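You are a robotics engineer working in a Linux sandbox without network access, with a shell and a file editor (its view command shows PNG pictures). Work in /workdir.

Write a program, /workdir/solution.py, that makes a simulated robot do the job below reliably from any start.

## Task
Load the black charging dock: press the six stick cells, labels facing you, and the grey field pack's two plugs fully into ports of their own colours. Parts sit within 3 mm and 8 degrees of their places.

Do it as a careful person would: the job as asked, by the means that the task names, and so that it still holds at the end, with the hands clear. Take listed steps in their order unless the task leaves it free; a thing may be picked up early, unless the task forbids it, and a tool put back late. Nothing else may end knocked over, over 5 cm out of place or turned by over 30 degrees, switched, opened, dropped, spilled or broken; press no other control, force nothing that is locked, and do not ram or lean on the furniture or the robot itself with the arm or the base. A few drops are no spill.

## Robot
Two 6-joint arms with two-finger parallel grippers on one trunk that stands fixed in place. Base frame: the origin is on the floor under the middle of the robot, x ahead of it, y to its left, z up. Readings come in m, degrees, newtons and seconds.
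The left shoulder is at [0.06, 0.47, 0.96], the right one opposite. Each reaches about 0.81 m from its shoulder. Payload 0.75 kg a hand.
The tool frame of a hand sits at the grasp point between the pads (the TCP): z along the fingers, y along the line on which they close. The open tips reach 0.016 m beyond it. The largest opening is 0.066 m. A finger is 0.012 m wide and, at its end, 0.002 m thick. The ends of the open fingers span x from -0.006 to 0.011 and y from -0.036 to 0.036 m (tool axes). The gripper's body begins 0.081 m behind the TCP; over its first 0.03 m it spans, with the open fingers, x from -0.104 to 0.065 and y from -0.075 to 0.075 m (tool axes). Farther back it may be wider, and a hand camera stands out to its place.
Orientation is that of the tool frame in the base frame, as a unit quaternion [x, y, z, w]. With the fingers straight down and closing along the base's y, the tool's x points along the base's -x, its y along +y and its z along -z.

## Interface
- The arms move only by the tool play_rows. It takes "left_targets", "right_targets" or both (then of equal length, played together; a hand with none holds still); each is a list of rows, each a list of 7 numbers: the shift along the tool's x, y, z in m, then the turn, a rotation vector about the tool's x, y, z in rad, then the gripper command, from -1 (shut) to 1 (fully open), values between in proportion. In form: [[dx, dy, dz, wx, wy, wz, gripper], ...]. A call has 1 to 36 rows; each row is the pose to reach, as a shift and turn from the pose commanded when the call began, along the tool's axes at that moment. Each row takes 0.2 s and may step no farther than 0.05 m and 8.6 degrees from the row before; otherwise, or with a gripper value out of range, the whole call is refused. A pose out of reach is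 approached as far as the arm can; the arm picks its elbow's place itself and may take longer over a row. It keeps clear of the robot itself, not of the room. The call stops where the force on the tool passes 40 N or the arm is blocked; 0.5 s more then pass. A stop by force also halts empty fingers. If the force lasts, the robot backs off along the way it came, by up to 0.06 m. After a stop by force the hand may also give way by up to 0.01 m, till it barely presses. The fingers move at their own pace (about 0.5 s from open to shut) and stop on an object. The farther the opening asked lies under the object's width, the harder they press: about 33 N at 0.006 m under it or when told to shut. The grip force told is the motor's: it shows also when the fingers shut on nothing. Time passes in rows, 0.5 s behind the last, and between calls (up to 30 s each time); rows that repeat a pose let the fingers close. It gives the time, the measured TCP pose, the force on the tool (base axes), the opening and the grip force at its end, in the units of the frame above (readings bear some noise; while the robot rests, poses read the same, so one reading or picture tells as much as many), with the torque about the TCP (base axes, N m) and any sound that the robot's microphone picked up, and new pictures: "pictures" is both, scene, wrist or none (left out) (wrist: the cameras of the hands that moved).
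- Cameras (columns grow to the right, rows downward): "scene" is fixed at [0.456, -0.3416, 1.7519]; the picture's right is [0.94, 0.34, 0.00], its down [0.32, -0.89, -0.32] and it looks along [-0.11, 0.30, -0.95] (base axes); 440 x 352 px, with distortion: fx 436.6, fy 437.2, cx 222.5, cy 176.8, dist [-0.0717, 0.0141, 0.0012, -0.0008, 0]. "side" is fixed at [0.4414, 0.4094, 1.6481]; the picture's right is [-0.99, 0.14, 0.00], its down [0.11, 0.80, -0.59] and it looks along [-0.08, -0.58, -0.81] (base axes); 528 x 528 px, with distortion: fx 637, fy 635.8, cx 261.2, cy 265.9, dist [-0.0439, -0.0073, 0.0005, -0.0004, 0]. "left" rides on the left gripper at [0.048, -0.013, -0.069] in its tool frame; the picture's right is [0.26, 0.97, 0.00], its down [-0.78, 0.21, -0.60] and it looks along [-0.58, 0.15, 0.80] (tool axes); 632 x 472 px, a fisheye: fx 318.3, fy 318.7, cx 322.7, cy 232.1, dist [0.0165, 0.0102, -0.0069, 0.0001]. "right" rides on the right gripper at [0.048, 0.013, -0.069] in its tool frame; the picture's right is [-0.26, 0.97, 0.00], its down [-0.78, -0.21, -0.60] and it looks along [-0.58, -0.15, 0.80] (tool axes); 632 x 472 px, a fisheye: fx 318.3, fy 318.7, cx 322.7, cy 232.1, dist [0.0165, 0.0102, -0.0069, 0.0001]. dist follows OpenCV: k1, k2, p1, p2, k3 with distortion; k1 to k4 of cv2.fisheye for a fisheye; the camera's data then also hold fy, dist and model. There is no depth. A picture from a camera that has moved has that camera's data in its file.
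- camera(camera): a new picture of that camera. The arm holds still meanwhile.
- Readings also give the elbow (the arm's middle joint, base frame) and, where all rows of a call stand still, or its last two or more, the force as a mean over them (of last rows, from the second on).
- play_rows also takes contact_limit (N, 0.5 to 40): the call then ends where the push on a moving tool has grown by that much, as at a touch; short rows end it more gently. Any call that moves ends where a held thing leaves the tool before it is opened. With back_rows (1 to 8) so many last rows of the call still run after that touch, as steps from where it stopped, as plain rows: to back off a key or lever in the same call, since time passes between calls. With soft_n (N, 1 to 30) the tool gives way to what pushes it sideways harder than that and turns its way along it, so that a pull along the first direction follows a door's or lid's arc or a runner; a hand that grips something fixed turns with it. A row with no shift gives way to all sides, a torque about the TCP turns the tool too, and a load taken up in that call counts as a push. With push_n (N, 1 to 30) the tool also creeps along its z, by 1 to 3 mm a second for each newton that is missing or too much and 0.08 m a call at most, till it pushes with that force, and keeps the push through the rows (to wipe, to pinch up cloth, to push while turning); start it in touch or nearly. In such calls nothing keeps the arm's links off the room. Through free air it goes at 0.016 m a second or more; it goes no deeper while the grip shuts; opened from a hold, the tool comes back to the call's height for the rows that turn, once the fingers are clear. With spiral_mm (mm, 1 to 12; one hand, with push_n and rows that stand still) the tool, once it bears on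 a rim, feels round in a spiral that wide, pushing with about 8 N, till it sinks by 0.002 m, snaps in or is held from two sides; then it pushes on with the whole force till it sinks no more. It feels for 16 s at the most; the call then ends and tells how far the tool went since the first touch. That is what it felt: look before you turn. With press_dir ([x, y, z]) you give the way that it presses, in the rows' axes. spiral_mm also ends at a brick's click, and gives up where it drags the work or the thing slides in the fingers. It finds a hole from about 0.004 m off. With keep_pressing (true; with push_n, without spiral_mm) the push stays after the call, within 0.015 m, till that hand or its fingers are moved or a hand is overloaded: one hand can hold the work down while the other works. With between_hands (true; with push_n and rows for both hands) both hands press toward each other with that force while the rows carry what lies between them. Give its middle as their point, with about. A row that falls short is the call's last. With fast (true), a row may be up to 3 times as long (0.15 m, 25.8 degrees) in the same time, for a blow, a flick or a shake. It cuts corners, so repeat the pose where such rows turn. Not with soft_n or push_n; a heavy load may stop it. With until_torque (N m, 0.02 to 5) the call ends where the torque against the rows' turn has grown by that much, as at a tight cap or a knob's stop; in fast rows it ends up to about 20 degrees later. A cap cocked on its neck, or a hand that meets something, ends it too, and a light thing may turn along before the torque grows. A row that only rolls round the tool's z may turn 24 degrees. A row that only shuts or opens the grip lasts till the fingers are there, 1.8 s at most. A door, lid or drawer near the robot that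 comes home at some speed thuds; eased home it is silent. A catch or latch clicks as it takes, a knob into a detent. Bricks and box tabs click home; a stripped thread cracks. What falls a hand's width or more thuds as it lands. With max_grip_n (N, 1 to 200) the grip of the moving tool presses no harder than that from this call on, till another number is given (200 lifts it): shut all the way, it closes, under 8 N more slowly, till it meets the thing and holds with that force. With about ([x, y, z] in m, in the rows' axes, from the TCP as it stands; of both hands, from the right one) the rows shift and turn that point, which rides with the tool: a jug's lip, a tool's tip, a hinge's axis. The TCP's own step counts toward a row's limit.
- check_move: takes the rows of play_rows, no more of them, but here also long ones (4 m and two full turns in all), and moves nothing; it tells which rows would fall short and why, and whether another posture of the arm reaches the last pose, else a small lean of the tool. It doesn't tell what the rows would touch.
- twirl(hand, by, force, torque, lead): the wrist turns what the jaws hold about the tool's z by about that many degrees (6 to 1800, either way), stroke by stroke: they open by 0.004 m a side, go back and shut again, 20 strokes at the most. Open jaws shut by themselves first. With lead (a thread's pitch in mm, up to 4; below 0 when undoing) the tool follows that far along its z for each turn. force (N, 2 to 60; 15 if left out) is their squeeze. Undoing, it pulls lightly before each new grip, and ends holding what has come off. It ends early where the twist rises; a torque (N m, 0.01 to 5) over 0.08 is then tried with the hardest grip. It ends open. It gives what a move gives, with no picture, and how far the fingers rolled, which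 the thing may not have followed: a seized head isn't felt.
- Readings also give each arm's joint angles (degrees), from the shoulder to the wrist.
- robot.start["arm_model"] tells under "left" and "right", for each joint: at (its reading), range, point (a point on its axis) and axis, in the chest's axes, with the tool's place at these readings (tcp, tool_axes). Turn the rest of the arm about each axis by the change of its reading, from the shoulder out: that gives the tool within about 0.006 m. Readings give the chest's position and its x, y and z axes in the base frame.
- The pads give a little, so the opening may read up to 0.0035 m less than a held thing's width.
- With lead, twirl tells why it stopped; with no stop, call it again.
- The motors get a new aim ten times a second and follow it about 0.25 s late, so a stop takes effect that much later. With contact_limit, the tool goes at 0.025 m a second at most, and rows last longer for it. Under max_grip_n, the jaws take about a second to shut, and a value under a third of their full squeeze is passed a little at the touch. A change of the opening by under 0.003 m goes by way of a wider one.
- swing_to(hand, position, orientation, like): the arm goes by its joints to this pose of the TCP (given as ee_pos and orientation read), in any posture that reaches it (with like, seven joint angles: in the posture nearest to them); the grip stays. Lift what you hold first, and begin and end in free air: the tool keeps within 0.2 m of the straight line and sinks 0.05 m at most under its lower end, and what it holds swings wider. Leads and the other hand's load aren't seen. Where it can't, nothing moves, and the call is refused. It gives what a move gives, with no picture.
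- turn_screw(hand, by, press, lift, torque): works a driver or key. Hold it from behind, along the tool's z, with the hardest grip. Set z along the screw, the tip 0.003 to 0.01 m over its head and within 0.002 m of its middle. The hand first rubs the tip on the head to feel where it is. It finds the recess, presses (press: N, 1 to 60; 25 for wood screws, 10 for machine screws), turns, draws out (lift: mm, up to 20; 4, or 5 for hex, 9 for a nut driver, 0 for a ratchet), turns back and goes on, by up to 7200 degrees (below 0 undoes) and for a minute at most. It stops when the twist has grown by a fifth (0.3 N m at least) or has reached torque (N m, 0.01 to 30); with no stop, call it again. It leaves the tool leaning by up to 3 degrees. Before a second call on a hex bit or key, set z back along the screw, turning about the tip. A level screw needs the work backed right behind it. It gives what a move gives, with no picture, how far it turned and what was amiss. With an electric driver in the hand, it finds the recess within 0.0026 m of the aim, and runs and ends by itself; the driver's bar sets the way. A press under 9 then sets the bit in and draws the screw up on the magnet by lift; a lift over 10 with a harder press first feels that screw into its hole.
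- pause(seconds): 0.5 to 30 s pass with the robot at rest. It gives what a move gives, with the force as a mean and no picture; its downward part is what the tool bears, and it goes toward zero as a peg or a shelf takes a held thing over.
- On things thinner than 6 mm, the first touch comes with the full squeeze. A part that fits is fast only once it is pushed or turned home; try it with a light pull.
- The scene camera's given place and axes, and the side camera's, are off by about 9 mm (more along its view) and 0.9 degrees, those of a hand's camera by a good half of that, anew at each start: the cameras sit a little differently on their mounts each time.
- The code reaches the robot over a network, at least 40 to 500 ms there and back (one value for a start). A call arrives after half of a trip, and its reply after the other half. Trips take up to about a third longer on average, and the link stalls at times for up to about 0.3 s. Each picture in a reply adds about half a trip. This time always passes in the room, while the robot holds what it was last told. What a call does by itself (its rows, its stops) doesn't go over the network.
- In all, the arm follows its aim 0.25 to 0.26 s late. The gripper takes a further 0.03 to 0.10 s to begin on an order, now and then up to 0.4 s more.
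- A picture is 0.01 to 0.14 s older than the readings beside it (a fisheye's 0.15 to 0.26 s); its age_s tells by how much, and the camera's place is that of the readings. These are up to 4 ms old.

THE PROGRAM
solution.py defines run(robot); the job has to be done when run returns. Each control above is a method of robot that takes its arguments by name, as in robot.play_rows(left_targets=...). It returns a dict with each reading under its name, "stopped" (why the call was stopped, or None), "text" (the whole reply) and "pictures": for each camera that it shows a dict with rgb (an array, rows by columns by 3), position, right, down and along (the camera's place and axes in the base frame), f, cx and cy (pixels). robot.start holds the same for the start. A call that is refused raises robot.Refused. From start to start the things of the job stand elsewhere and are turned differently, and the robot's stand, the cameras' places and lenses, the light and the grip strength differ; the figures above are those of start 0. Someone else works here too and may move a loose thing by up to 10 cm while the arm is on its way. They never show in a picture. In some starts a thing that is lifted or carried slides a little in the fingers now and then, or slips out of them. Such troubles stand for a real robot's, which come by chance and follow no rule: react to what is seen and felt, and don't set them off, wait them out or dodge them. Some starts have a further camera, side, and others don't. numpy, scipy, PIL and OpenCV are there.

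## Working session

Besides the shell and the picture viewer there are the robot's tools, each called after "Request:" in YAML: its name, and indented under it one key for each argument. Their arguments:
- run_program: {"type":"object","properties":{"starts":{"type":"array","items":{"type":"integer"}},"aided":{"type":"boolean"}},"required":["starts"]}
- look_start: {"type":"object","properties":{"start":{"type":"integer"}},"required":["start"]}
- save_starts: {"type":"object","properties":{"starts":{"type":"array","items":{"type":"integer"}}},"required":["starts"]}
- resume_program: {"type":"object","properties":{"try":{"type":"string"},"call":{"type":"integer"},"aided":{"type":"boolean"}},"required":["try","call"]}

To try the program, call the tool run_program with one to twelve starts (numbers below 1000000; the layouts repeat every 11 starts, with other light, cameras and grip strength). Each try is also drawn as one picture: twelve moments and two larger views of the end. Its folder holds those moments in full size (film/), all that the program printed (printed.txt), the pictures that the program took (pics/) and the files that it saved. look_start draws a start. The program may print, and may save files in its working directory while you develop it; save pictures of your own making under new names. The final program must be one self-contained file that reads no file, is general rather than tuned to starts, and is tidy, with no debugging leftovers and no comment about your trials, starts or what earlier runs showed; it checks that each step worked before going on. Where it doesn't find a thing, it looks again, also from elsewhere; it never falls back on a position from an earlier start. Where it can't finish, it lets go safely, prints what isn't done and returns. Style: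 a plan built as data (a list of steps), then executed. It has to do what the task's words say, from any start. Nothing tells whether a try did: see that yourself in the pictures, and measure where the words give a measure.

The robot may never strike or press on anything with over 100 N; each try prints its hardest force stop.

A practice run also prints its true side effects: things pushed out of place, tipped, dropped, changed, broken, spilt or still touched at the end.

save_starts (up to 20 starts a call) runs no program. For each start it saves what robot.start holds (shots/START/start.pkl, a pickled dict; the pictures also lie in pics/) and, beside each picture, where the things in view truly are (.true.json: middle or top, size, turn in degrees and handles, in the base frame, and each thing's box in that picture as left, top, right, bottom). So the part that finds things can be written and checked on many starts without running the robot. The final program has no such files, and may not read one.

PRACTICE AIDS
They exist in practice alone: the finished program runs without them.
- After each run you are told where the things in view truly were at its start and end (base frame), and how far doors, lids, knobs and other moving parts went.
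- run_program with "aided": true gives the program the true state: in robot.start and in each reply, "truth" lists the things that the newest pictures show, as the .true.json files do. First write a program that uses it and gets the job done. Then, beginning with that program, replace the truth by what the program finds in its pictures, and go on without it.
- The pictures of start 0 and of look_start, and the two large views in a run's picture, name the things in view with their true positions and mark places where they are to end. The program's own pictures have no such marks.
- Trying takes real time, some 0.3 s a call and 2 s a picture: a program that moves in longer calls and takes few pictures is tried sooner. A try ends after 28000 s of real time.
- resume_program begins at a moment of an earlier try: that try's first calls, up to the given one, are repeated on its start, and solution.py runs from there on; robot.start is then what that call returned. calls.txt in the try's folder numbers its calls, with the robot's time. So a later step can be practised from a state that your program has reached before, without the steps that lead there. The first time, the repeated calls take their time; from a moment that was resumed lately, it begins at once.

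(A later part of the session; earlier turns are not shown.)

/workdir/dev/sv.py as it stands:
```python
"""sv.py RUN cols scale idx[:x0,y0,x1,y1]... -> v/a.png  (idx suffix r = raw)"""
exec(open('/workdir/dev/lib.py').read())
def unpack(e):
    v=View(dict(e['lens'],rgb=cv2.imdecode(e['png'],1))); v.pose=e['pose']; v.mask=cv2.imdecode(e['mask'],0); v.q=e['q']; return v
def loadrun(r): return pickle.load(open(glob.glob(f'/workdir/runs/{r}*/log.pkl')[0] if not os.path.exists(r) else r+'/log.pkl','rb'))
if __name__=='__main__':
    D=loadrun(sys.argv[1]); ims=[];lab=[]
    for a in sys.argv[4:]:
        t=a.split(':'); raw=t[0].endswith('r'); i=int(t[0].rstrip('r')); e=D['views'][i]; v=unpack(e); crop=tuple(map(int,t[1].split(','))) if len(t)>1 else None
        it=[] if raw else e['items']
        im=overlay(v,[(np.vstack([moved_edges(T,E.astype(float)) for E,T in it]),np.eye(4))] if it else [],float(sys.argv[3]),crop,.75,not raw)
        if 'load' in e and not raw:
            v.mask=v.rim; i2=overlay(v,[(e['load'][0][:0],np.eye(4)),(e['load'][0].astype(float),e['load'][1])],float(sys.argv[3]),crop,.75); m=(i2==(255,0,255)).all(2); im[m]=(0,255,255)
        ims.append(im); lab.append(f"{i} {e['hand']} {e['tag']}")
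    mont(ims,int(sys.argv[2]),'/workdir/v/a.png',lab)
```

```bash
cd /workdir; cat src/s5*.py src/s6*.py
```

```text
# ---------------------------------------------------------------- survey

BENCH_REGION = (500, -50, 870), (250, 400)      # middle and half size of where the dock is sought
SURVEY_SIGHTS = [((-50, 90, 0), 0, 15, 290), ((-90, 170, 20), -10, 40, 240),
                 ((-100, 60, 20), 35, 45, 220), ((-100, 110, 20), -35, 45, 220)]


def find_dock(bench):
    """Seek the dock with the room's cameras, then with the hands' cameras."""
    def views():
        for camera in bench.robot.start['pictures']:
            if camera not in ('left', 'right'):
                yield View(bench.robot.camera(camera=camera)['pictures'][camera])
        for hand, y in itertools.product(bench.hands, (200, 50)):
            side = np.sign(hand.linkage.shoulder[1])
            hand.go([hand.linkage.joints(shift(400, side * y, 1150) @ tilted(0, 10))])
            yield View(bench.robot.camera(camera=hand.name)['pictures'][hand.name])
            bench.park(hand)

    bench.calibration.state[Calibration.BENCH] = *BENCH_REGION[0], 0
    for hand in bench.hands:
        hand.go([hand.raised(hand.q, 260)])
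        bench.park(hand)
    for view in views():
        score, place = find(view, dock_probes(), *BENCH_REGION, [0])
        if score > 0.6:
            bench.calibration.state[Calibration.BENCH] = place
            return
    raise Setback('the dock was not found')


def find_rack(bench, views):
    finds = [find(view.without([DOCK]), rack_probes(), (-100, 0, 0), (180, 250), [0], 2.0) for view in views]
    score, place = max(finds, key=lambda found: found[0])
    if score > 0.6:
        bench.calibration.state[Calibration.RACK], bench.rack_found = place, True


def survey(bench, hand):
    """Look at the bench from several sides to calibrate a hand."""
    views = []
    for target, heading, lean, distance in SURVEY_SIGHTS:
        _, pose = bench.viewpoint(hand, np.array(target), heading, lean, distance)
        if pose is not None:
            bench.travel(hand, pose)
            views.append(hand.picture())
    print('fingers', bench.fit_fingers(hand, views), bench.calibration.state[Calibration.MOUNT[hand.name]])
    locked = []
    for view in views:
        hand.cover_fingers(view)
        if bench.lock(hand, view):
            locked.append(view)
    if not bench.rack_found:
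        find_rack(bench, locked)
        for view in locked:
            bench.lock(hand, view)
    bench.views += locked


def chroma(colours, colour):
    return colours @ HUE[colour] / (colours[..., 3] + 12)


def read_ports(bench):
    """List the dock's cell ports by the colours of their pads."""
    for i in range(6):
        points = grid((-5.5, 5.5), i * PORT_PITCH + np.arange(-6, 7, 3), [DECK])
        colours = np.vstack([sample(view.image, view.project(points)[view.shows(view.project(points))])
                             for view in bench.views])
        colour = max(HUE, key=lambda name: np.median(chroma(colours, name)))
        bench.sites.append(Site(f'the {colour} port {i + 1}', 'dock', (0, i * PORT_PITCH, DECK - 6.4), (colour,), (0,), 6.4, 6.4))


def read_cell(bench, views, seat):
    """The colour and turn of a cell at a seat, and how clearly they beat the next best."""
    blinds = [block((-6, -6, 0), (6, 6, 68)).moved(bench.rack() @ shift(0, i * SLOT_PITCH, SLOT_FLOOR)) for i in range(6)]
    blinds = [box for box in blinds + bench.boxes() if box.distance(carry(seat, [(0, 0, 40)]))[0] > 5]
    scores, total = dict.fromkeys(itertools.product(HUE, (0, 90, 180, 270)), 0.0), 1.0
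    for view in views:
        eye = view.pose[:3, 3]
        across = unit(np.cross(seat[:3, 3] - eye, Z))
        points = seat[:3, 3] + grid(np.arange(-7, 7.1), np.arange(22, 67, 2)) @ np.array([across, Z])
        free = view.shows(view.project(points))
        for box in blinds:
            free &= np.isinf(box.entry(eye, points)) if box.high[2] > 60 else box.entry(eye, points) > 1
        if free.sum() < 60:
            continue
        points, weight = points[free], min(1.0, (150 / np.linalg.norm(eye - seat[:3, 3])) ** 2)
        colours = sample(view.image, view.project(points))
        total += weight * len(points)
        for colour, turn in scores:
            pose = seat @ spin(Z, turn)
            share = CELL.grown(-0.3).moved(pose).entry(eye, points)
            x, y, z = carry(inverse(pose), eye + np.minimum(share, 2)[:, None] * (points - eye)).T
            plain = np.isfinite(share) & ~((x < -2.9) & (np.abs(y) < 4.5) & (z > 29.6) & (z < 61.5))
            strength = chroma(colours, colour)
            middle = max(0.55 * np.percentile(strength, 90), 0.25)
            scores[colour, turn] += weight * np.clip(3 * (strength[plain] / middle - 1), -1, 1).sum()
    (colour, turn), second = sorted(scores, key=scores.get, reverse=True)[:2]
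    print('    cell', colour, turn, round(scores[colour, turn] / total, 3), second, round(scores[second] / total, 3), int(total))
    return colour, turn, (scores[colour, turn] - scores[second]) / total


def read_rack(bench):
    """List the cells in the rack, taking closer looks where a label is in doubt."""
    for i in range(6):
        place = (0, i * SLOT_PITCH, SLOT_FLOOR)
        for heading in (40, -40, 0, None):
            seat = bench.rack() @ shift(*place)
            colour, turn, margin = read_cell(bench, bench.views, seat)
            if margin > 0.035 or heading is None:
                break
            view = glance(bench, carry(seat, (0, 0, 45)), heading, 50, 150)
            bench.views += [view] if view and view.locked else []
        site = Site(f'slot {i + 1}', 'rack', place, tuple(HUE), (turn % 180, turn % 180 + 180), DECK - SLOT_FLOOR, DECK - SLOT_FLOOR - 7)
        cell = Part(colour, bench.seat(site, turn), site, turn)
        _, share = bench.refit(cell, bench.views, cell.pose, (0.01, 0.01, 0.03, 0.4, 0.4, 0.4))
        print('    present', round(share, 2))
        if share > 0.4:
            bench.sites.append(site)
            bench.cells.append(cell)
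    for colour in HUE:
        missing = sum(site.takes == (colour,) for site in bench.sites) - sum(cell.kind == colour for cell in bench.cells)
        bench.cells += [Part(colour) for _ in range(missing)]
        for cell in bench.cells[len(bench.cells) - missing:]:
            cell.lose(bench.rack() @ shift(0, 80, 0))


def glance(bench, target, heading, lean, distance):
    """Look at a point with the free hand that can best do so; None if neither can."""
    offers = [(*bench.viewpoint(hand, target, heading, lean, distance), hand) for hand in bench.hands if not hand.part]
    _, pose, hand = min(offers, key=lambda offer: offer[0] + 0.7 * (offer[2] is not bench.busy))
    if pose is None:
        return None
    if hand.opening < hand.WIDEST:
        hand.go([hand.raised(hand.q, 130)])
        hand.opening = hand.WIDEST
    bench.travel(hand, pose)
    return bench.look(hand)


# ---------------------------------------------------------------- finding loose things

SEARCH_SIGHTS = [(0, 20, 280), (-70, 40, 250), (60, 40, 250), (-20, 50, 280)]     # heading, lean, distance
LEADS = {'yellow': (1.7, -LIGHT, 'dark'), 'white': (0.95, HUE['red'], 'rosy')}     # radius, tone, tint
SEARCH_OFFSETS = [(0, 0, 10), (-80, -20, 10), (80, 20, 10), (0, 130, 10), (0, -130, 10)]


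def find_pack(bench, views):
    """Fit the field pack, by its dark label with yellow print."""
    edges, best = pack_edges(), (0.5, bench.pack)
    for view in views:
        _, place = find(view, pack_probes(), (-20, 300, 0), (150, 150), [0], 3.0, range(0, 180, 4))
        targets = [Target(other, edges, lambda x, other=other: inverse(other.pose) @ level(*x)) for other in views]
        result = track(targets, place, np.diag([4, 4, 0.7, 0.06]))
        print('    pack', _, place, result.state, agreement(result))
        best = max(best, (agreement(result), level(*result.state)), key=lambda found: found[0])
    bench.pack = best[1]


def lead_ends(hull):
    """The ends of a thin cloud of points, and the ways along it from there."""
    ways = np.array([hull[near].mean(0) for near in cKDTree(hull).query_ball_point(hull, 9)]) - hull
    ends = best_apart(np.linalg.norm(ways, axis=1), hull, 6, 12)
    return np.array([hull[ends], ways[ends]])


class Hunt:
    """The search for a loose part in a few views, first by its tints and then by its edges."""

    def __init__(self, bench, part, views):
        self.bench, self.part, self.views, self.boxes = bench, part, views, bench.boxes(but=part)
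        self.pivot = part.probes[0][2][0]
        known = [SOCKET.grown(1.5), block((-9, -10, DECK), (9, 190, DECK + 0.1))]
        known += [other.box.grown(1).moved(other.pose) for other in bench.standing() if other is not part]
        known += [] if bench.pack is None else [block((-17, -40, 26), (17, 40, 28)).moved(bench.pack)]
        self.layers = [(view.without(known), tints(view.image)) for view in views]
        for view, maps in self.layers:
            maps['white'] *= 1 - np.float32(0.7) * view.without(self.boxes).mask

    def unblocked(self, points):
        return [np.min([box.entry(view.pose[:3, 3], points) for box in self.boxes], 0) > 1 for view in self.views]

    def share(self, points, tint, weights):
        """A tint at points, as a mean over the views that show them."""
        total = count = 0
        for (view, maps), weight in zip(self.layers, weights):
            pixels = view.project(points)
            shown = view.shows(pixels) * weight
            total, count = total + shown * sample(maps[tint], pixels), count + shown
        return total / np.maximum(count, 2.3)

    def rate(self, noses, axes):
        """How well the tints fit the part with its nose and axis so, up to 1; it must rest on something."""
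        length, probes = self.part.box.high[2], self.part.probes
        weights = self.unblocked(noses + axes * length * 0.7)
        score = sum(weight * self.share(noses + z * axes, tint, weights) for tint, weight, zs in probes for z in zs)
        air = np.array([[end[:, 2], np.min([box.distance(end) for box in self.boxes], 0)]
                        for end in (noses + axes * z for z in (3, length / 2, length - 3))])
        return (score / sum(weight * len(zs) for _, weight, zs in probes if weight > 0)
                - (air[1:, 1].min(0) < 1) - np.clip((air.min((0, 1)) - 9) / 25, 0, 0.3))

    def guesses(self, middle, reach):
        """The likeliest poses in a region, all but their roll."""
        tint, chance = self.part.probes[0][0], np.random.default_rng(0)
        seeds = grid(*[span(c - reach, c + reach, 1.7) for c in middle[:2]], span(-20, 52, 1.7))
        seeds = seeds[self.share(seeds, tint, [1] * len(self.views)) > 0.3]
        shares = self.share(seeds, tint, self.unblocked(seeds))
        hulls = [seeds[shares > least] for least in (0.76, 0.62) if (shares > least).sum() > 3]
        if not hulls:
            return []
        seeds, axes, play = hulls[-1], 0 * hulls[-1] + 0.5 * Z, 1.2
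        if self.pivot > self.part.box.high[2]:
            (seeds, axes), play = np.concatenate([lead_ends(hull) for hull in hulls], 1), 0.2
        picks = chance.integers(len(seeds), size=min(40000, 200 * len(seeds)))
        seeds, axes = seeds[picks], unit(axes[picks] + chance.normal(size=(len(picks), 3)))
        for scatter, count in ((1, 24), (0.5, 16), (0, 5)):
            scores = self.rate(seeds - self.pivot * axes, axes)
            kept = best_apart(scores, np.c_[seeds, 8 * axes], 5, count)
            seeds, axes = (np.repeat(rows[kept], 300 if scatter else 1, 0) for rows in (seeds, axes))
            seeds = seeds + chance.normal(0, play * scatter, seeds.shape)
            axes = unit(axes + chance.normal(0, 0.12 * scatter, axes.shape))
        print('    axes', scores[kept], seeds[0], axes[0])
        return [frame(Rotation.align_vectors([axis], [Z])[0].as_matrix(), seed - self.pivot * axis)
                for score, seed, axis in zip(scores[kept], seeds, axes) if score > max(0.2, scores.max() - 0.25)]

    def fits(self, guess, rolls, spread, count):
        """The part fitted from several rolls: quality and pose, the best first."""
        found = []
        for roll in rolls:
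            pose, share = self.bench.refit(self.part, self.views, guess @ spin(Z, roll), spread, count, self.pivot)
            found.append(((2 * share + self.rate(pose[None, :3, 3], pose[None, :3, 2])[0]) / 3, pose))
        return sorted(found, key=lambda fitted: -fitted[0])

    def best(self, middle, reach):
        """The best fit's quality, by how much it beats the part rolled half round, and its pose."""
        found = [self.fits(guess, range(0, 180, 45), (0.17, 0.17, 0.2, 1.0, 1.0, 1.3), 2)[0] for guess in self.guesses(middle, reach)]
        print('    fit', [round(float(f[0]), 2) for f in found])
        if not found:
            return 0, 0, None
        _, pose = max(found, key=lambda fitted: fitted[0])
        (quality, pose), (rival, _) = self.fits(pose, (0, 180), (0.06, 0.06, 0.1, 0.7, 0.7, 0.7), 2)
        return quality, quality - rival, pose


def trace_lead(bench, plug, views):
    """Follow a plug's lead from its top, keeping the curves that look most like a cord in the views."""
    radius, tone, tint = LEADS[plug.kind]
    maps = [tints(view.image)[tint] for view in views]
    boxes, chance = bench.boxes(but=plug), np.random.default_rng(0)
    curves, ways, scores = carry(plug.pose, [[(0, 0, plug.box.high[2] + 1)]]), plug.pose[None, :3, 2], np.zeros(1)
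    best = 0, curves[0]
    for _ in range(55):
        picks = chance.integers(len(curves), size=3000)
        turned = unit(ways[picks] + chance.normal(0, 0.2, (len(picks), 3)))
        points = curves[picks, -1] + 3.5 * turned
        gains = -0.1 - 0.5 * ((turned - ways[picks]) ** 2).sum(1) - (np.abs(points[:, 2] - 32) > 48)
        for view, shade in zip(views, maps):
            pixels, eye = view.project(points), view.pose[:3, 3]
            across = view.project(points + radius * unit(np.cross(turned, points - eye))) - pixels
            colours = sample(view.image, pixels + np.multiply.outer((0, -1, 1), across + 1.8 * unit(across)))
            ridges = (colours[0] - colours[1:]) @ tone / (colours[1:, :, 3].max(0) + 25)
            clear = view.shows(pixels) & (np.min([box.entry(eye, points) for box in boxes[:4]], 0) > 1)
            gains += clear * (np.clip(ridges.min(0), 0, 0.3) + 0.2 * sample(shade, pixels) - 0.27) * 3 / len(views)
        kept = best_apart(scores[picks] + gains, np.c_[points, 3 * turned], 0.9, 70)
        curves = np.concatenate([curves[picks[kept]], points[kept, None]], 1)
        ways, scores = turned[kept], (scores[picks] + gains)[kept]
        best = max(best, (scores[0], curves[0]), key=lambda found: found[0])
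    return np.vstack([best[1], (best[1][1:] + best[1][:-1]) / 2])


def glances(bench, target, sights):
    views = [glance(bench, target, *sight) for sight in sights]
    return [view for view in views if view]


def study(bench, part, pose):
    """Look closely at a part from its corners and from above; True once its pose is clear."""
    middle, views = carry(pose, (0, 0, part.box.high[2] / 2)), []
    upright = lean_of(pose) < 60
    headings = sorted((heading_of(pose) * upright + np.arange(45, 400, 90) + 180) % 360 - 180, key=lambda h: abs(h + 25))
    part.site = None
    for sights in ([(h, 45, 160) for h in sorted(headings[:3])] + [(0, 12, 190)], [(headings[0] + h, 40, 165) for h in (-35, 35)]):
        part.pose = pose
        views += glances(bench, middle, sights)
        quality, margin, pose = Hunt(bench, part, views).best(middle, 25 + part.box.high[2] / 2)
        print('    study', part.name, round(quality, 2), round(margin, 2), None if pose is None else (pose[:3, 3], round(lean_of(pose)), round(heading_of(pose))))
        if quality < 0.45 or quality > 0.62 and (margin > 0.05 or part.kind == 'white'):
            break
    if quality < 0.52:
        part.lose(part.pose)
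        return False
    part.pose = pose
    for site, turn in bench.free_spots(part):
        off = untwist(inverse(bench.seat(site, turn)) @ pose)
        if np.linalg.norm(off[3:5]) < 2.5 and off[5] < sitting_height(site) and np.linalg.norm(off[:3]) < 0.25:
            part.site, part.turn = site, turn
    if part in bench.plugs:
        part.leads = {plug: trace_lead(bench, plug, views) for plug in bench.plugs if plug.pose is not None}
        DEV.setdefault('leads', []).append((len(DEV['views']), part.kind, pose, list(part.leads.values())))
    return True


def sitting_height(site):
    """How far over its seat a part may be and still count as sitting in a site."""
    return site.catch - 2.5 if site.on == 'rack' else 1.3


def seek(bench, part):
    """Find a loose part, first about where it was last seen and then farther off."""
    last_seen = part.last_seen
    for middle in last_seen + SEARCH_OFFSETS:
        views = glances(bench, middle, SEARCH_SIGHTS)
        if part in bench.plugs:
            find_pack(bench, views)
        quality, _, pose = Hunt(bench, part, views).best(middle, 170)
        print('    seek', part.name, round(quality, 2), None if pose is None else pose[:3, 3])
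        if quality > 0.42 and study(bench, part, pose):
            return
    part.last_seen = last_seen
    print(f'The {part.name} was not found.')
```

```bash
cd /workdir; cat src/s7*.py src/s9*.py dev/x5.py dev/hooks.py dev/ck.py dev/q1.py
```

```text
# ---------------------------------------------------------------- planning the moves

# tool is the tool's pose in the part's frame, and pad the point of the tool that meets the part's axis.
Grasp = namedtuple('Grasp', 'tool pad side width cost')
Move = namedtuple('Move', 'part hand grasp site turn')
BACK_OFF = 30           # a hand comes and goes along its fingers from so far
EFFORT = {'dock': 1, 'rack': 1.8, 'table': 4}
WIDE, NARROW = 10, 4    # how much wider than a part the fingers are to take it and to leave it


def grasps(part):
    for (height, depth, tilts, cost), side in itertools.product(part.pinches, (0, 90, 180, 270)):
        pad, width = np.array([3.2, 0, depth]), 2 * part.box.high[0 if side % 180 else 1]
        for tilt in tilts:
            yield Grasp(shift(0, 0, height) @ tilted(side, tilt) @ shift(*-pad), pad, side, width,
                        cost + ((tilt - 42) / 40) ** 2 + 0.15 * (side != 0))


class Planner:
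    """Finds the cheapest moves that bring parts to their ports, by way of the rack or the table where needed."""

    def __init__(self, bench, wanted):
        self.bench, self.wanted, self.parts = bench, wanted, bench.standing()
        shapes = {part.kind: part for part in wanted}
        sites = bench.sites + TABLE_SITES * any(part.site is None for part in wanted)
        self.spots = [(site, turn, bench.seat(site, turn), shapes[kind].box) for site in sites
                      for kind in sorted(set(site.takes) & set(shapes))[:1] for turn in site.turns]
        self.goals = range(len(self.spots))
        self.start = tuple(range(len(self.spots), len(self.spots) + len(self.parts)))
        self.spots += [(part.site, part.turn, part.pose, part.box) for part in self.parts]
        self.fixed = bench.boxes()[:-len(self.parts)] + bench.ground()
        self.grasps = {kind: list(grasps(part)) for kind, part in shapes.items()}
        self.room, self.stance, self.offers, self.to_go = map(
            functools.lru_cache(None), (self.room, self.stance, self.offers, self.to_go))

    def room(self, kind, spot, index, opening):
        """The cost of a grasp's nearness to fixed things, and of a part at each other spot."""
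        grasp, (site, _, pose, body) = self.grasps[kind][index], self.spots[spot]
        tool, points = pose @ grasp.tool, hand_points(round(grasp.width + opening))
        points = np.vstack([carry(tool @ shift(0, 0, -back), points) for back in (0, BACK_OFF / 2, BACK_OFF)])
        if site and site.on == 'table':
            points = np.vstack([points, carry(pose, body.skin(5))])
        fixed = gaps(points, self.fixed, 10).min()
        if fixed < (1.5 if site else 0.3):
            return np.inf, None
        boxes = [box.moved(place) for _, _, place, box in self.spots]
        eye, axis = carry(tool, EYE), carry(pose, np.outer((0.12, 0.3, 0.48), Z) * body.high[2])
        hiding = np.array([np.mean(box.grown(3).entry(eye, axis) < 1) for box in boxes])
        others = gaps(points, boxes, 8)
        costs = np.where(others < 1, np.inf, 0.008 * (8 - others) ** 2 + hiding * (0.6 if opening == WIDE else 2.5))
        costs[[i == spot or site is not None and other[0] == site for i, other in enumerate(self.spots)]] = 0
        return 0.05 * max(0, 8 - fixed) + self.snagging(spot, tool, grasp.width + opening), costs

    def snagging(self, spot, tool, width):
        """The cost of meeting leads on the way to a plug, which its own lead would push away."""
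        part = None if spot in self.goals else self.parts[spot - len(self.goals)]
        if part is None or not part.leads:
            return 0
        way = [tool @ shift(0, 0, -back) for back in span(0, BACK_OFF, 10)]
        way += [shift(0, 0, up) @ way[-1] for up in span(12, 72, 12)]
        cost = 0
        for plug, lead in part.leads.items():
            near, _ = hand_tree(round(width)).query(np.vstack([carry(inverse(pose), lead) for pose in way]), distance_upper_bound=6)
            cost += (4.5 if plug is part else 1.5) * (1 - np.exp(-np.clip(1 - near / 6, 0, 1).sum() / 4))
        return cost

    def stance(self, kind, spot, index, hand):
        """The cost of an arm's strain at a grasp."""
        tool = self.spots[spot][2] @ self.grasps[kind][index].tool
        slack = min(hand.slack(pose) for pose in (tool, tool @ shift(0, 0, -BACK_OFF), shift(0, 0, 30) @ tool))
        return np.inf if slack < 9 else (max(0, 28 - slack) / 20) ** 2

    def offers(self, kind, source, goal):
        """The ways to move a part between two spots: cost, cost per occupied spot, hand and grasp."""
        found, site, origin = [], self.spots[goal][0], self.spots[source][0]
        loose = origin is None or origin.on == 'table'
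        if kind not in site.takes or site == origin or origin and site.on == 'table':
            return found
        for hand, (index, grasp) in itertools.product(self.bench.hands, enumerate(self.grasps[kind])):
            cost = EFFORT[site.on] + grasp.cost + self.stance(kind, source, index, hand) + self.stance(kind, goal, index, hand)
            if cost < np.inf and (loose or grasp.pad[2] < 12) and self.room(kind, source, index, WIDE)[0] < np.inf:
                (take, near_source), (leave, near_goal) = self.room(kind, source, index, WIDE), self.room(kind, goal, index, NARROW)
                if leave < np.inf:
                    found.append((cost + take + leave, near_source + near_goal, hand, grasp))
        return found

    def to_go(self, kind, spot, moves=4):
        """The least cost of docking a part from a spot if no other part were in the way."""
        site = self.spots[spot][0]
        if site and site.on == 'dock':
            return 0
        return min((offer[0] + self.to_go(kind, goal, moves - 1) for goal in self.goals if moves
                    for offer in self.offers(kind, spot, goal)), default=np.inf)

    def solve(self):
        """The moves that dock the most of the wanted parts."""
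        movable = [i for i, part in enumerate(self.parts)
                   if part in self.wanted and 0 < self.to_go(part.kind, self.start[i]) < np.inf]
        order, closed, best = itertools.count(), set(), (np.inf, [])
        queue = [(0, next(order), 0, self.start, [])]
        while queue and len(closed) < 3000 and best[0]:
            _, _, cost, state, moves = heapq.heappop(queue)
            layout = frozenset(zip((part.kind for part in self.parts), state))
            if layout in closed:
                continue
            closed.add(layout)
            open_parts = [i for i in movable if self.to_go(self.parts[i].kind, state[i])]
            best = min(best, (len(open_parts), moves), key=lambda found: found[0])
            taken = {self.spots[spot][0] for spot in state}
            for i, goal in itertools.product(open_parts, self.goals):
                part, (site, turn, _, _), rest = self.parts[i], self.spots[goal], list(state[:i] + state[i + 1:])
                ways = [(price + near[rest].sum() + 0.8 * part.failures.count((hand, grasp.side)), hand, grasp)
                        for price, near, hand, grasp in (self.offers(part.kind, state[i], goal) if site not in taken else [])]
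                price, hand, grasp = min(ways, key=lambda way: way[0], default=(np.inf, None, None))
                after = (*state[:i], goal, *state[i + 1:])
                price += cost + 0.05 * bool(moves and moves[-1].hand is not hand)
                promise = price + 1.3 * sum(self.to_go(self.parts[k].kind, after[k]) for k in movable) if hand else np.inf
                if promise < np.inf:
                    heapq.heappush(queue, (promise, next(order), price, after, moves + [Move(part, hand, grasp, site, turn)]))
        print('plan', len(closed), round(cost, 2))
        return best[1]


# ---------------------------------------------------------------- the job

def calibrate(bench):
    for hand in bench.hands:
        survey(bench, hand)
    if not bench.rack_found:
        raise Setback('the rack was not found')


def inspect(bench, parts):
    """Look at docked parts from the front; one that does not sit in its port counts as loose again."""
    parts, views = [part for part in parts if part.docked()], []
    for part in sorted(parts, key=lambda part: part.site.place[1]):
        middle = carry(part.pose, (0, 0, 15))
        if not views or middle[1] > seen + 30:
            seen = middle[1] + 20
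            views = glances(bench, middle + 20 * Y, [(-15, 55, 170), (15, 55, 170)])
        try:
            check_seat(bench, part, part.site, part.turn, views, 6)
        except Setback as setback:
            print(f'Setback: {setback}.')


def dock(bench, parts):
    """Dock parts until a look at them shows that all are home."""
    for _ in range(3):
        load(bench, parts)
        inspect(bench, parts)
        if all(part.docked() for part in parts):
            return


def dock_cells(bench):
    dock(bench, bench.cells)


def dock_plugs(bench):
    dock(bench, bench.plugs)


def clear_hands(bench):
    for hand in sorted(bench.hands, key=lambda hand: hand is not bench.busy):
        free_hand(bench, hand)
        bench.park(hand)


PLAN = [('find the dock', find_dock),
        ('calibrate the hands', calibrate),
        ('read the ports', read_ports),
        ('read the rack', read_rack),
        ('dock the cells', dock_cells),
        ('dock the plugs', dock_plugs),
        ('make sure of the cells', dock_cells),
        ('clear the hands', clear_hands)]


def attempt(bench, name, step):
    """Run a step, once more after a setback; False if it fails both times."""
    for _ in range(2):
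        try:
            step(bench)
            return True
        except (Setback, bench.robot.Refused) as setback:
            print(f'Could not {name}: {setback}.')
    return False


def run(robot):
    bench = Bench(robot)
    for name, step in PLAN:
        if not attempt(bench, name, step):
            attempt(bench, *PLAN[-1])
            break
    open_parts = [part.name for part in bench.cells + bench.plugs if not part.docked()]
    open_parts += ['cells'] * (not bench.cells)
    print('Not docked: ' + ', '.join(open_parts) + '.' if open_parts else 'All cells and plugs are docked.')


_full_run = run
def run(robot):
    if 'arm_model' in robot.start and robot.start['time_s'] < 1:
        return _full_run(robot)
    bench, move = restore(robot)
    make_move(bench, move)
    if move.part in bench.cells:
        dock_cells(bench)
    dock_plugs(bench)
    clear_hands(bench)
    print('open:', [p.name for p in bench.cells + bench.plugs if not p.docked()])


# ================= development hooks (not part of the final program)
import pickle, time as _time
np.set_printoptions(precision=2, suppress=True, linewidth=200)
DEV = dict(views=[], moves=[], n=0, tag='')
import builtins as _b
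_LOG = []
def print(*a, **k):
    line = ' '.join(str(x) for x in a); _LOG.append(line)
    if line[:1] not in ' =' and not line.startswith(('MOVE', 'plan', 'fingers', '[')): _b.print(line)
def _pack(view):
    return dict(png=cv2.imencode('.png', view.image[..., :3].astype(np.uint8))[1], lens=view.lens, pose=view.pose.copy(),
                mask=cv2.imencode('.png', view.mask)[1], q=getattr(view, 'q', None))
_lock = Bench.lock
def _lock_hook(self, hand, view):
    ok = _lock(self, hand, view)
    r = view.result
    e = dict(_pack(view), tag=DEV['tag'], hand=hand.name, ok=ok, call=getattr(view, 'call', -1), width=hand.width, mount=hand.mount(), state=self.calibration.state.copy(),
             items=[(t.edges.astype(np.float32), t.place(r.state)) for t in view.targets], aim=hand.aim.copy(), rack=self.rack())
    s = ''
    if hasattr(view, 'load'):
        e['load'] = view.load[0].astype(np.float32), view.load[1]
        s = f' load {view.load[2].hits}/{view.load[2].sought} {np.degrees(view.load[2].state[:3])}{view.load[2].state[3:]} at {untwist(view.pose @ view.load[1])[3:]}'
    print(f'  [v{len(DEV["views"])} c{e["call"]}] {hand.name} lock {ok} {r.hits.sum()}/{r.sought.sum()} {np.degrees(r.state[:3])}{r.state[3:6]}' + s)
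    DEV['views'].append(e)
    return ok
Bench.lock = _lock_hook
_picture = Hand.picture
def _picture_hook(self):
    v = _picture(self); v.call = DEV['n']; return v
Hand.picture = _picture_hook
_play = Hand.play
def _play_hook(self, aims, pace=28.0, **o):
    q0, a0 = self.q.copy(), self.aim.copy()
    ok = _play(self, aims, pace, **o)
    DEV['moves'].append(dict(hand=self.name, q0=q0, aim0=a0, q=self.q.copy(), aim=self.aim.copy(), way=self.way.copy(), tag=DEV['tag'], ok=ok, n=DEV['n'], in_step=self.in_step))
    return ok
Hand.play = _play_hook
class _Robot:
    def __init__(s, robot): s._r = robot
    def __getattr__(s, k):
        a = getattr(s._r, k)
        if not callable(a) or k == 'Refused': return a
        def call(**kw):
            DEV['n'] += 1
            r = a(**kw)
            extra = [l for l in r['text'].split('\n') if not l.startswith(('time_s', 'left', 'right', 'chest', 'taken', 'truth', 'pictures', 'stops so far'))] if k != 'camera' else []
            if r.get('stopped') or extra: print(f'  !! c{DEV["n"]} {k}', r.get('stopped'), [x[:200] for x in extra])
            if r.get('truth'): DEV['truth'] = r['truth']; DEV.setdefault('truths', []).append((DEV['n'], r['truth']))
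            return r
        return call
_run = run
def run(robot):
    t = _time.process_time()
    try:
        _run(_Robot(robot))
    finally:
        print('calls', DEV['n'], 'views', len(DEV['views']), 'cpu', round(_time.process_time() - t))
        pickle.dump(DEV, open('log.pkl', 'wb')); open('dev.txt', 'w').write('\n'.join(_LOG) + '\n')
_CK = []
def checkpoint(bench, move):
    import io
    mine = {id(v): k for k, v in globals().items() if isinstance(v, type) and v.__module__ == Bench.__module__}
    class P(pickle.Pickler):
        def persistent_id(self, o):
            if isinstance(o, _Robot): return 'robot'
            if isinstance(o, View): return 'none'
            if isinstance(o, np.ndarray) and o.size > 100000: return 'none'
            if isinstance(o, type) and id(o) in mine: return 'cls:' + mine[id(o)]
            return None
    last, bench.last = getattr(bench, 'last', None), None
    f = io.BytesIO(); P(f).dump((bench, move)); bench.last = last
    _CK.append(dict(n=DEV['n'], data=f.getvalue(), ee=np.array([h.linkage.pose(h.q)[:3, 3] for h in bench.hands]), time=bench.hands[0].reply['time_s']))
    pickle.dump(_CK, open('ck2.pkl', 'wb'))
def load_checkpoint(d, robot):
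    import io
    class U(pickle.Unpickler):
        def persistent_load(self, k):
            return robot if k == 'robot' else None if k == 'none' else globals()[k[4:]]
    bench, move = U(io.BytesIO(d['data'])).load()
    bench.views = []
    for part in bench.cells + bench.plugs:
        part.edges, part.box, part.pinches, part.probes = SHAPES[part.kind]
    return bench, move
def restore(robot):
    import glob
    ee = np.array([robot.start[n + '_ee_pos'] for n in ('right', 'left')]) * 1000
    best = None
    for f in sorted(glob.glob('/workdir/runs/*/ck2.pkl')):
        for d in pickle.load(open(f, 'rb')):
            miss = np.abs(d['ee'] - ee).sum()
            if best is None or miss < best[0] - 1e-6: best = miss, f, d
    print('restored', round(best[0], 2), best[1], best[2]['n']); DEV['n'] = best[2]['n']
    return load_checkpoint(best[2], robot)
"""helpers to load a checkpoint offline: ck(run, call) -> bench, move"""
exec(open('/workdir/dev/sv.py').read().split("\nif __name__")[0])
import io,time
def cks(r): return pickle.load(open(glob.glob(f'/workdir/runs/{r}*/ck2.pkl')[0],'rb'))
def ck(r,n):
    d=[d for d in cks(r) if d['n']==n][0]
    class U(pickle.Unpickler):
        def persistent_load(self,k): return None if k in('robot','none') else globals()[k[4:]]
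    b,m=U(io.BytesIO(d['data'])).load(); b.views=[]
    for p in b.cells+b.plugs: p.edges,p.box,p.pinches,p.probes=SHAPES[p.kind]
    new={s.name:s for s in PLUG_SITES}; b.sites=[new.get(s.name,s) for s in b.sites]
    for p in b.plugs: p.site=p.site and new[p.site.name]; p.failures=[f for f in p.failures if isinstance(f,np.ndarray)]
    return b,m
def show(ms): print('  ',[f"{m.part.kind[0]} {m.hand.name[0]} s{m.grasp.side} t{round(180-lean_of(m.grasp.tool))} d{m.grasp.pad[2]:.0f} g{getattr(m.grasp,'gap',0)}>{m.site.name[4:15]},{m.turn}" for m in ms])
exec(open('/workdir/dev/ck.py').read())
for r,n in (('012_start1',298),('012_start1',339),('012_start2',355),('012_start2',400),('012_start0',308),('012_start8',274)):
    b,m=ck(r,n); W=[p for p in b.plugs if not p.docked()]; P=Planner(b,W); print(r,n)
    for i,p in enumerate(P.parts):
        if p not in W: continue
        src=P.start[i]; out={}
        for k,g in enumerate(P.grasps[p.kind]):
            if min(P.stance(p.kind,src,k,h) for h in b.hands)<np.inf and P.room(p.kind,src,k,WIDE)[0]<np.inf:
                tool=p.pose@g.tool
                goals={P.spots[go][0].name[4] for go in P.goals for o in P.offers(p.kind,src,go) if o[3] is g}
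                out.setdefault(g.side,[]).append(f"{round(180-lean_of(g.tool))}{'*' if g.pad[2]>12 else ''}:{P.snagging(src,tool,g.width+10):.1f}/{P.snagging(src,tool,g.width+24):.1f}{''.join(sorted(goals))}")
        print(' ',p.kind,p.pose[:3,3],round(lean_of(p.pose)),round(heading_of(p.pose)),len(p.leads[p])//2)
        for s in out: print('    ',s,' '.join(out[s]))
```

```bash
cd /workdir; cat src/s8*.py
```

```text
# ---------------------------------------------------------------- taking and inserting

SHOULDER = np.radians([0, 1, 0, 0, 0, 0])


def confirm(bench, part, hand):
    """See whether a part is still about where it was, and refine its pose."""
    view = bench.look(hand)
    spreads = [(0.02, 0.02, 0.04, 0.6, 0.6, 1.0)] if part.site and part.kind in HUE else [(0.06, 0.06, 0.08, 1.5, 1.5, 0.7)]
    for spread, least in zip(spreads + [(0.1, 0.1, 0.15, 4, 4, 2)], (0.42, 0.62)):
        pose, share = bench.refit(part, [view], part.pose, spread)
        print('    confirm', round(share, 2), untwist(inverse(part.pose) @ pose))
        if share > least:
            part.pose = pose
            return True
    return False


def check_load(bench, hand):
    """See that the hand still holds its part; True if it has not slid since the last look."""
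    before = hand.part.grasp
    if not bench.look(hand).holds:
        raise Setback(f'the {hand.part.name} is not seen in the hand')
    return np.linalg.norm((hand.part.grasp - before)[:3, 3]) < 2.5


def take(bench, part, hand, grasp):
    """Grasp a part and lift it clear."""
    def give_up(reason):
        hand.grip(grasp.width + WIDE)
        hand.glide([hand.tool() @ shift(0, 0, -BACK_OFF / 2), shift(0, 0, 40) @ hand.tool() @ shift(0, 0, -BACK_OFF)])
        part.lose(part.pose)
        raise Setback(reason)

    hand.opening = grasp.width + WIDE
    bench.travel(hand, part.pose @ grasp.tool @ shift(0, 0, -BACK_OFF))
    for back in (12, 0):
        if (back or part in bench.plugs or not part.site) and not confirm(bench, part, hand):
            give_up(f'the {part.name} is not where it was')
        tool = part.pose @ grasp.tool
        if hand.slack(tool) < 4 or bench.clearance(hand, tool, hand.opening, but=part) < -2:
            give_up(f'the {part.name} has moved out of reach')
        hand.glide([shift(0, 0, 2) @ tool @ shift(0, 0, -back)])
    hand.play([hand.aim + SHOULDER * np.degrees(hand.steer(grasp.pad, carry(tool, grasp.pad), 2))] * 2)
    print('    grasp error', untwist(inverse(tool) @ hand.tool())[3:])
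    if np.linalg.norm((hand.tool() - tool)[:3, 3]) > 4.5:
        give_up(f'the hand did not get to the {part.name}')
    hand.grip(0)
    print('    width', hand.width)
    if not grasp.width - 3 < hand.width < grasp.width + 1:
        give_up(f'the fingers missed the {part.name}')
    rise = 15 + (part.site.clear if part.site else 15)
    hand.part, hand.pad, part.site = part, grasp.pad, None
    part.grasp = inverse(hand.tool() @ hand.mount()) @ part.pose
    hand.glide([shift(0, 0, rise) @ hand.tool()])
    check_load(bench, hand)


def can_insert(bench, hand, seat):
    """Whether the hand has reach and room at a seat, holding its part as it does."""
    tool = hand.carrying_to(seat)
    return all(hand.slack(pose) > 4 and bench.clearance(hand, pose, hand.width + 2) > -1.5
               for pose in (tool, shift(0, 0, 30) @ tool))


def hover(bench, hand, site, turn):
    """Hold the part's nose just over a site's hole, starting anew whenever it slides in the fingers."""
    for _ in range(5):
        seat = bench.seat(site, turn)
        if not can_insert(bench, hand, seat):
            break
        over = hand.carrying_to(seat @ shift(0, 0, site.clear + 20))
        if np.linalg.norm((over - hand.tool())[:3, 3]) > 30 or np.abs(hand.joints(over) - hand.q).max() > 0.15 or not hand.in_step:
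            bench.travel(hand, over)
            if not check_load(bench, hand):
                continue
        mouth = hand.joints(hand.carrying_to(seat @ shift(0, 0, site.catch)))
        floor = hand.tool(mouth)[2, 3] - site.catch + site.clear
        hand.go([hand.raised(hand.q, floor + 14)] + [hand.raised(mouth, floor + 14)] * 2 + [hand.raised(mouth, floor + 3.5)], 5.0)
        if check_load(bench, hand):
            return bench.seat(site, turn)
    raise Setback(f'the {hand.part.name} lies badly in the hand')


def feel_for_hole(hand, site, seat, start):
    """Set the nose lightly on the rim, start mm ahead of the hole, and wag it forward until it is in."""
    nose, mouth = carry(hand.mount() @ hand.part.grasp, (0, 0, 0)), carry(seat, (0, 0, site.catch))
    sideways = unit(hand.tool()[:3, 1] * (1, 1, 0))
    axes = np.array([np.cross(sideways, Z), sideways, Z])
    way = np.degrees(hand.steer(nose, mouth + start * axes[0]))
    hand.play([hand.aim + SHOULDER * (way + 0.55)] * 3, 1.5)
    _, slopes = slopes_of(lambda q: axes @ carry(hand.tool(q), nose), hand.q, 0.01 * np.eye(6)[:, [1, 3, 4]])
    steps = 0.01 * np.eye(6)[:, [1, 3, 4]] @ np.linalg.inv(slopes)
    rest, forward, wags, rim, push, goal = hand.aim, 0, {1: 1.6, -1: -1.6}, -np.inf, 0.5, None
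    for side in (1, -1) * 12:
        x, y, z = axes @ (carry(hand.tool(), nose) - mouth)
        print('    feel', np.array([x, y, z]), np.degrees(hand.q - hand.aim), round(forward, 1), round(wags[-side], 1))
        rim = max(rim, z)
        if hand.heard or z < min(max(rim, 0.5), 1.0) - 2:
            return True
        if x > 3 or abs(y) > 4 or z > 4 or push > 1.9 or not hand.in_step:
            break
        if z < max(rim, 0) - 0.55:
            push += 0.3
        elif goal is None:
            goal = x
        else:
            goal += 0.3
            forward = np.clip(forward + 0.5 * (goal - x), -1.5, 7)
            wags[-side] = np.clip(wags[-side] - 0.7 * (1.2 * side + y), -4, 4)
        aim = rest + steps @ (forward, wags[side], 0)
        aim[1] = hand.q[1] + np.radians(push)
        hand.play([aim] * 2)
    return False


def press(hand, site, seat):
    """Push the held part down until it snaps in, or sits in the rack; its height over the seat."""
    lowest, hardest = (0.8, 1.4) if site.on == 'rack' else (-1.5, 3.6)
    give = np.radians(0.6)
    for _ in range(30):
        place = carry(inverse(seat), hand.load()[:3, 3])
        print('    press', place, np.degrees(hand.q - hand.aim))
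        if hand.heard or place[2] < lowest or np.degrees(hand.aim - hand.q)[1] > hardest or not hand.in_step:
            break
        upright = hand.joints(hand.carrying_to(seat @ shift(*place)))
        aim = np.clip(hand.aim + 0.4 * (upright - hand.q), hand.q - hand.SAG - give, hand.q - hand.SAG + give)
        aim[1] = hand.aim[1] + np.radians(0.3)
        hand.play([aim])
    return place[2]


def let_go(hand, pose):
    """Ease the push, stand the held part upright, open the fingers and draw back."""
    part = hand.part
    hand.play([hand.q - hand.SAG + 0.8 * SHOULDER] * 2)
    pinch = carry(inverse(hand.mount() @ part.grasp), hand.pad)
    hand.steer(hand.pad, carry(pose, pinch), 2)
    hand.grip(hand.width + NARROW + 0.5)
    hand.part, part.grasp, part.pose = None, None, pose
    hand.glide([hand.tool() @ shift(0, 0, -BACK_OFF)])


def check_seat(bench, part, site, turn, views, height):
    """See that a part sits in a site; it was left at about this height over the seat."""
    seat = bench.seat(site, turn)
    fits = [bench.refit(part, views, seat @ shift(0, 0, z), (0.04, 0.04, 0.04, 0.4, 0.4, 1.2), pivot=4)
            for z in span(0, max(height, 3), 3)]
    part.pose, share = max(fits, key=lambda found: found[1])
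    print('    seated', part.name, site.name, round(share, 2), untwist(inverse(seat) @ part.pose)[3:], round(lean_of(part.pose), 1))
    if share < 0.4 or (part.pose - seat)[2, 3] > sitting_height(site):
        part.lose(seat)
        raise Setback(f'the {part.name} does not sit in {site.name}')
    part.site, part.turn = site, turn


def insert(bench, hand, site, turn):
    """Carry the held part to a site, press it home, let go and see that it sits there."""
    part = hand.part
    for start in (-0.6, -2.2, -1.2, -3.0, 0.5):
        seat, hand.heard = hover(bench, hand, site, turn), False
        if feel_for_hole(hand, site, seat, start):
            height = press(hand, site, seat)
            if hand.heard or height < sitting_height(site):
                let_go(hand, seat @ shift(0, 0, max(height, 0) * (site.on == 'rack')))
                return check_seat(bench, part, site, turn, [bench.look(hand)], height)
        hand.glide([shift(0, 0, 8) @ hand.carrying_to(seat @ shift(0, 0, site.clear))])
    raise Setback(f'the {part.name} found no way into {site.name}')


def let_fall(hand):
    hand.grip(hand.width + NARROW + 2)
    hand.part.lose(hand.load())
    hand.part = None
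    hand.glide([hand.tool() @ shift(0, 0, -15)])
    hand.go([hand.raised(hand.q, 130)])


def lay_down(bench, hand, pose):
    """Bring the tool down to a pose just over the table and let go there."""
    bench.travel(hand, shift(0, 0, 30) @ pose)
    hand.glide([pose])
    let_fall(hand)


def resting_place(bench, hand):
    """A tool pose that holds its part just over a free piece of the table."""
    body = hand.part.box.moved(hand.mount() @ hand.part.grasp).skin(10)
    near = hand.load()[:2, 3] if hand.part in bench.plugs else (-185, 80)
    places = sorted(grid((-185, -90, -70), range(-60, 331, 30)), key=lambda place: np.linalg.norm(place - near))
    for place, tilt, heading in itertools.product(places, (10, 30), (0, -45, 45, -90, 90)):
        pose = tilted(heading, tilt)
        points = carry(pose, np.vstack([body, hand_points(round(hand.width))]))
        pose[:3, 3] = *place - carry(pose, body).mean(0)[:2], 3 - points[:, 2].min()
        if hand.slack(pose) > 10 and gaps(points + pose[:3, 3], bench.boxes() + bench.UNSEEN).min() > 15:
            return pose
    return hand.tool()


def free_hand(bench, hand):
    """After a setback, bring a held part to any site that it can still reach, or else put it down."""
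    if hand.part and hand.width > 3.5:
        spots = [spot for spot in bench.free_spots(hand.part) if can_insert(bench, hand, bench.seat(*spot))]
        for spot in spots[:1] + spots[1:][-1:]:
            try:
                if hand.part and hand.width > 3.5:
                    insert(bench, hand, *spot)
            except Setback as setback:
                print(f'Setback: {setback}.')
    if hand.part and hand.width > 3.5:
        lay_down(bench, hand, resting_place(bench, hand))
    elif hand.part:
        let_fall(hand)


def make_move(bench, move):
    """Carry out a move; True if the parts now stand as the plan expects."""
    DEV['tag'] = move.site.name; checkpoint(bench, move); print('== ', move.part.name, move.site.name, 'call', DEV['n'])
    try:
        take(bench, move.part, move.hand, move.grasp)
        if move.site.on == 'table':
            lay_down(bench, move.hand, move.hand.carrying_to(bench.seat(move.site, move.turn)))
        else:
            insert(bench, move.hand, move.site, move.turn)
    except Setback as setback:
        print(f'Setback: {setback}.')
        move.part.failures.append((move.hand, move.grasp.side))
        free_hand(bench, move.hand)
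        return False
    return move.site.on != 'table' and move.part in bench.cells


def load(bench, parts):
    """Dock these parts, looking and planning anew after each setback and each move of a lead."""
    for _ in range(18):
        for part in parts:
            if part in bench.plugs and part.pose is not None and not part.docked():
                study(bench, part, part.pose)
            if part.pose is None:
                seek(bench, part)
        wanted = [part for part in parts if part.pose is not None and not part.docked()]
        moves = Planner(bench, wanted).solve() if wanted else []
        for move in moves:
            t = move.grasp.tool
            print('MOVE', move.part.name, move.hand.name, 'side', move.grasp.side, 'tilt', round(180 - lean_of(t)), move.grasp.pad[2], move.site.name, move.turn)
        if not moves:
            return
        for move in moves:
            if not make_move(bench, move):
                break
```

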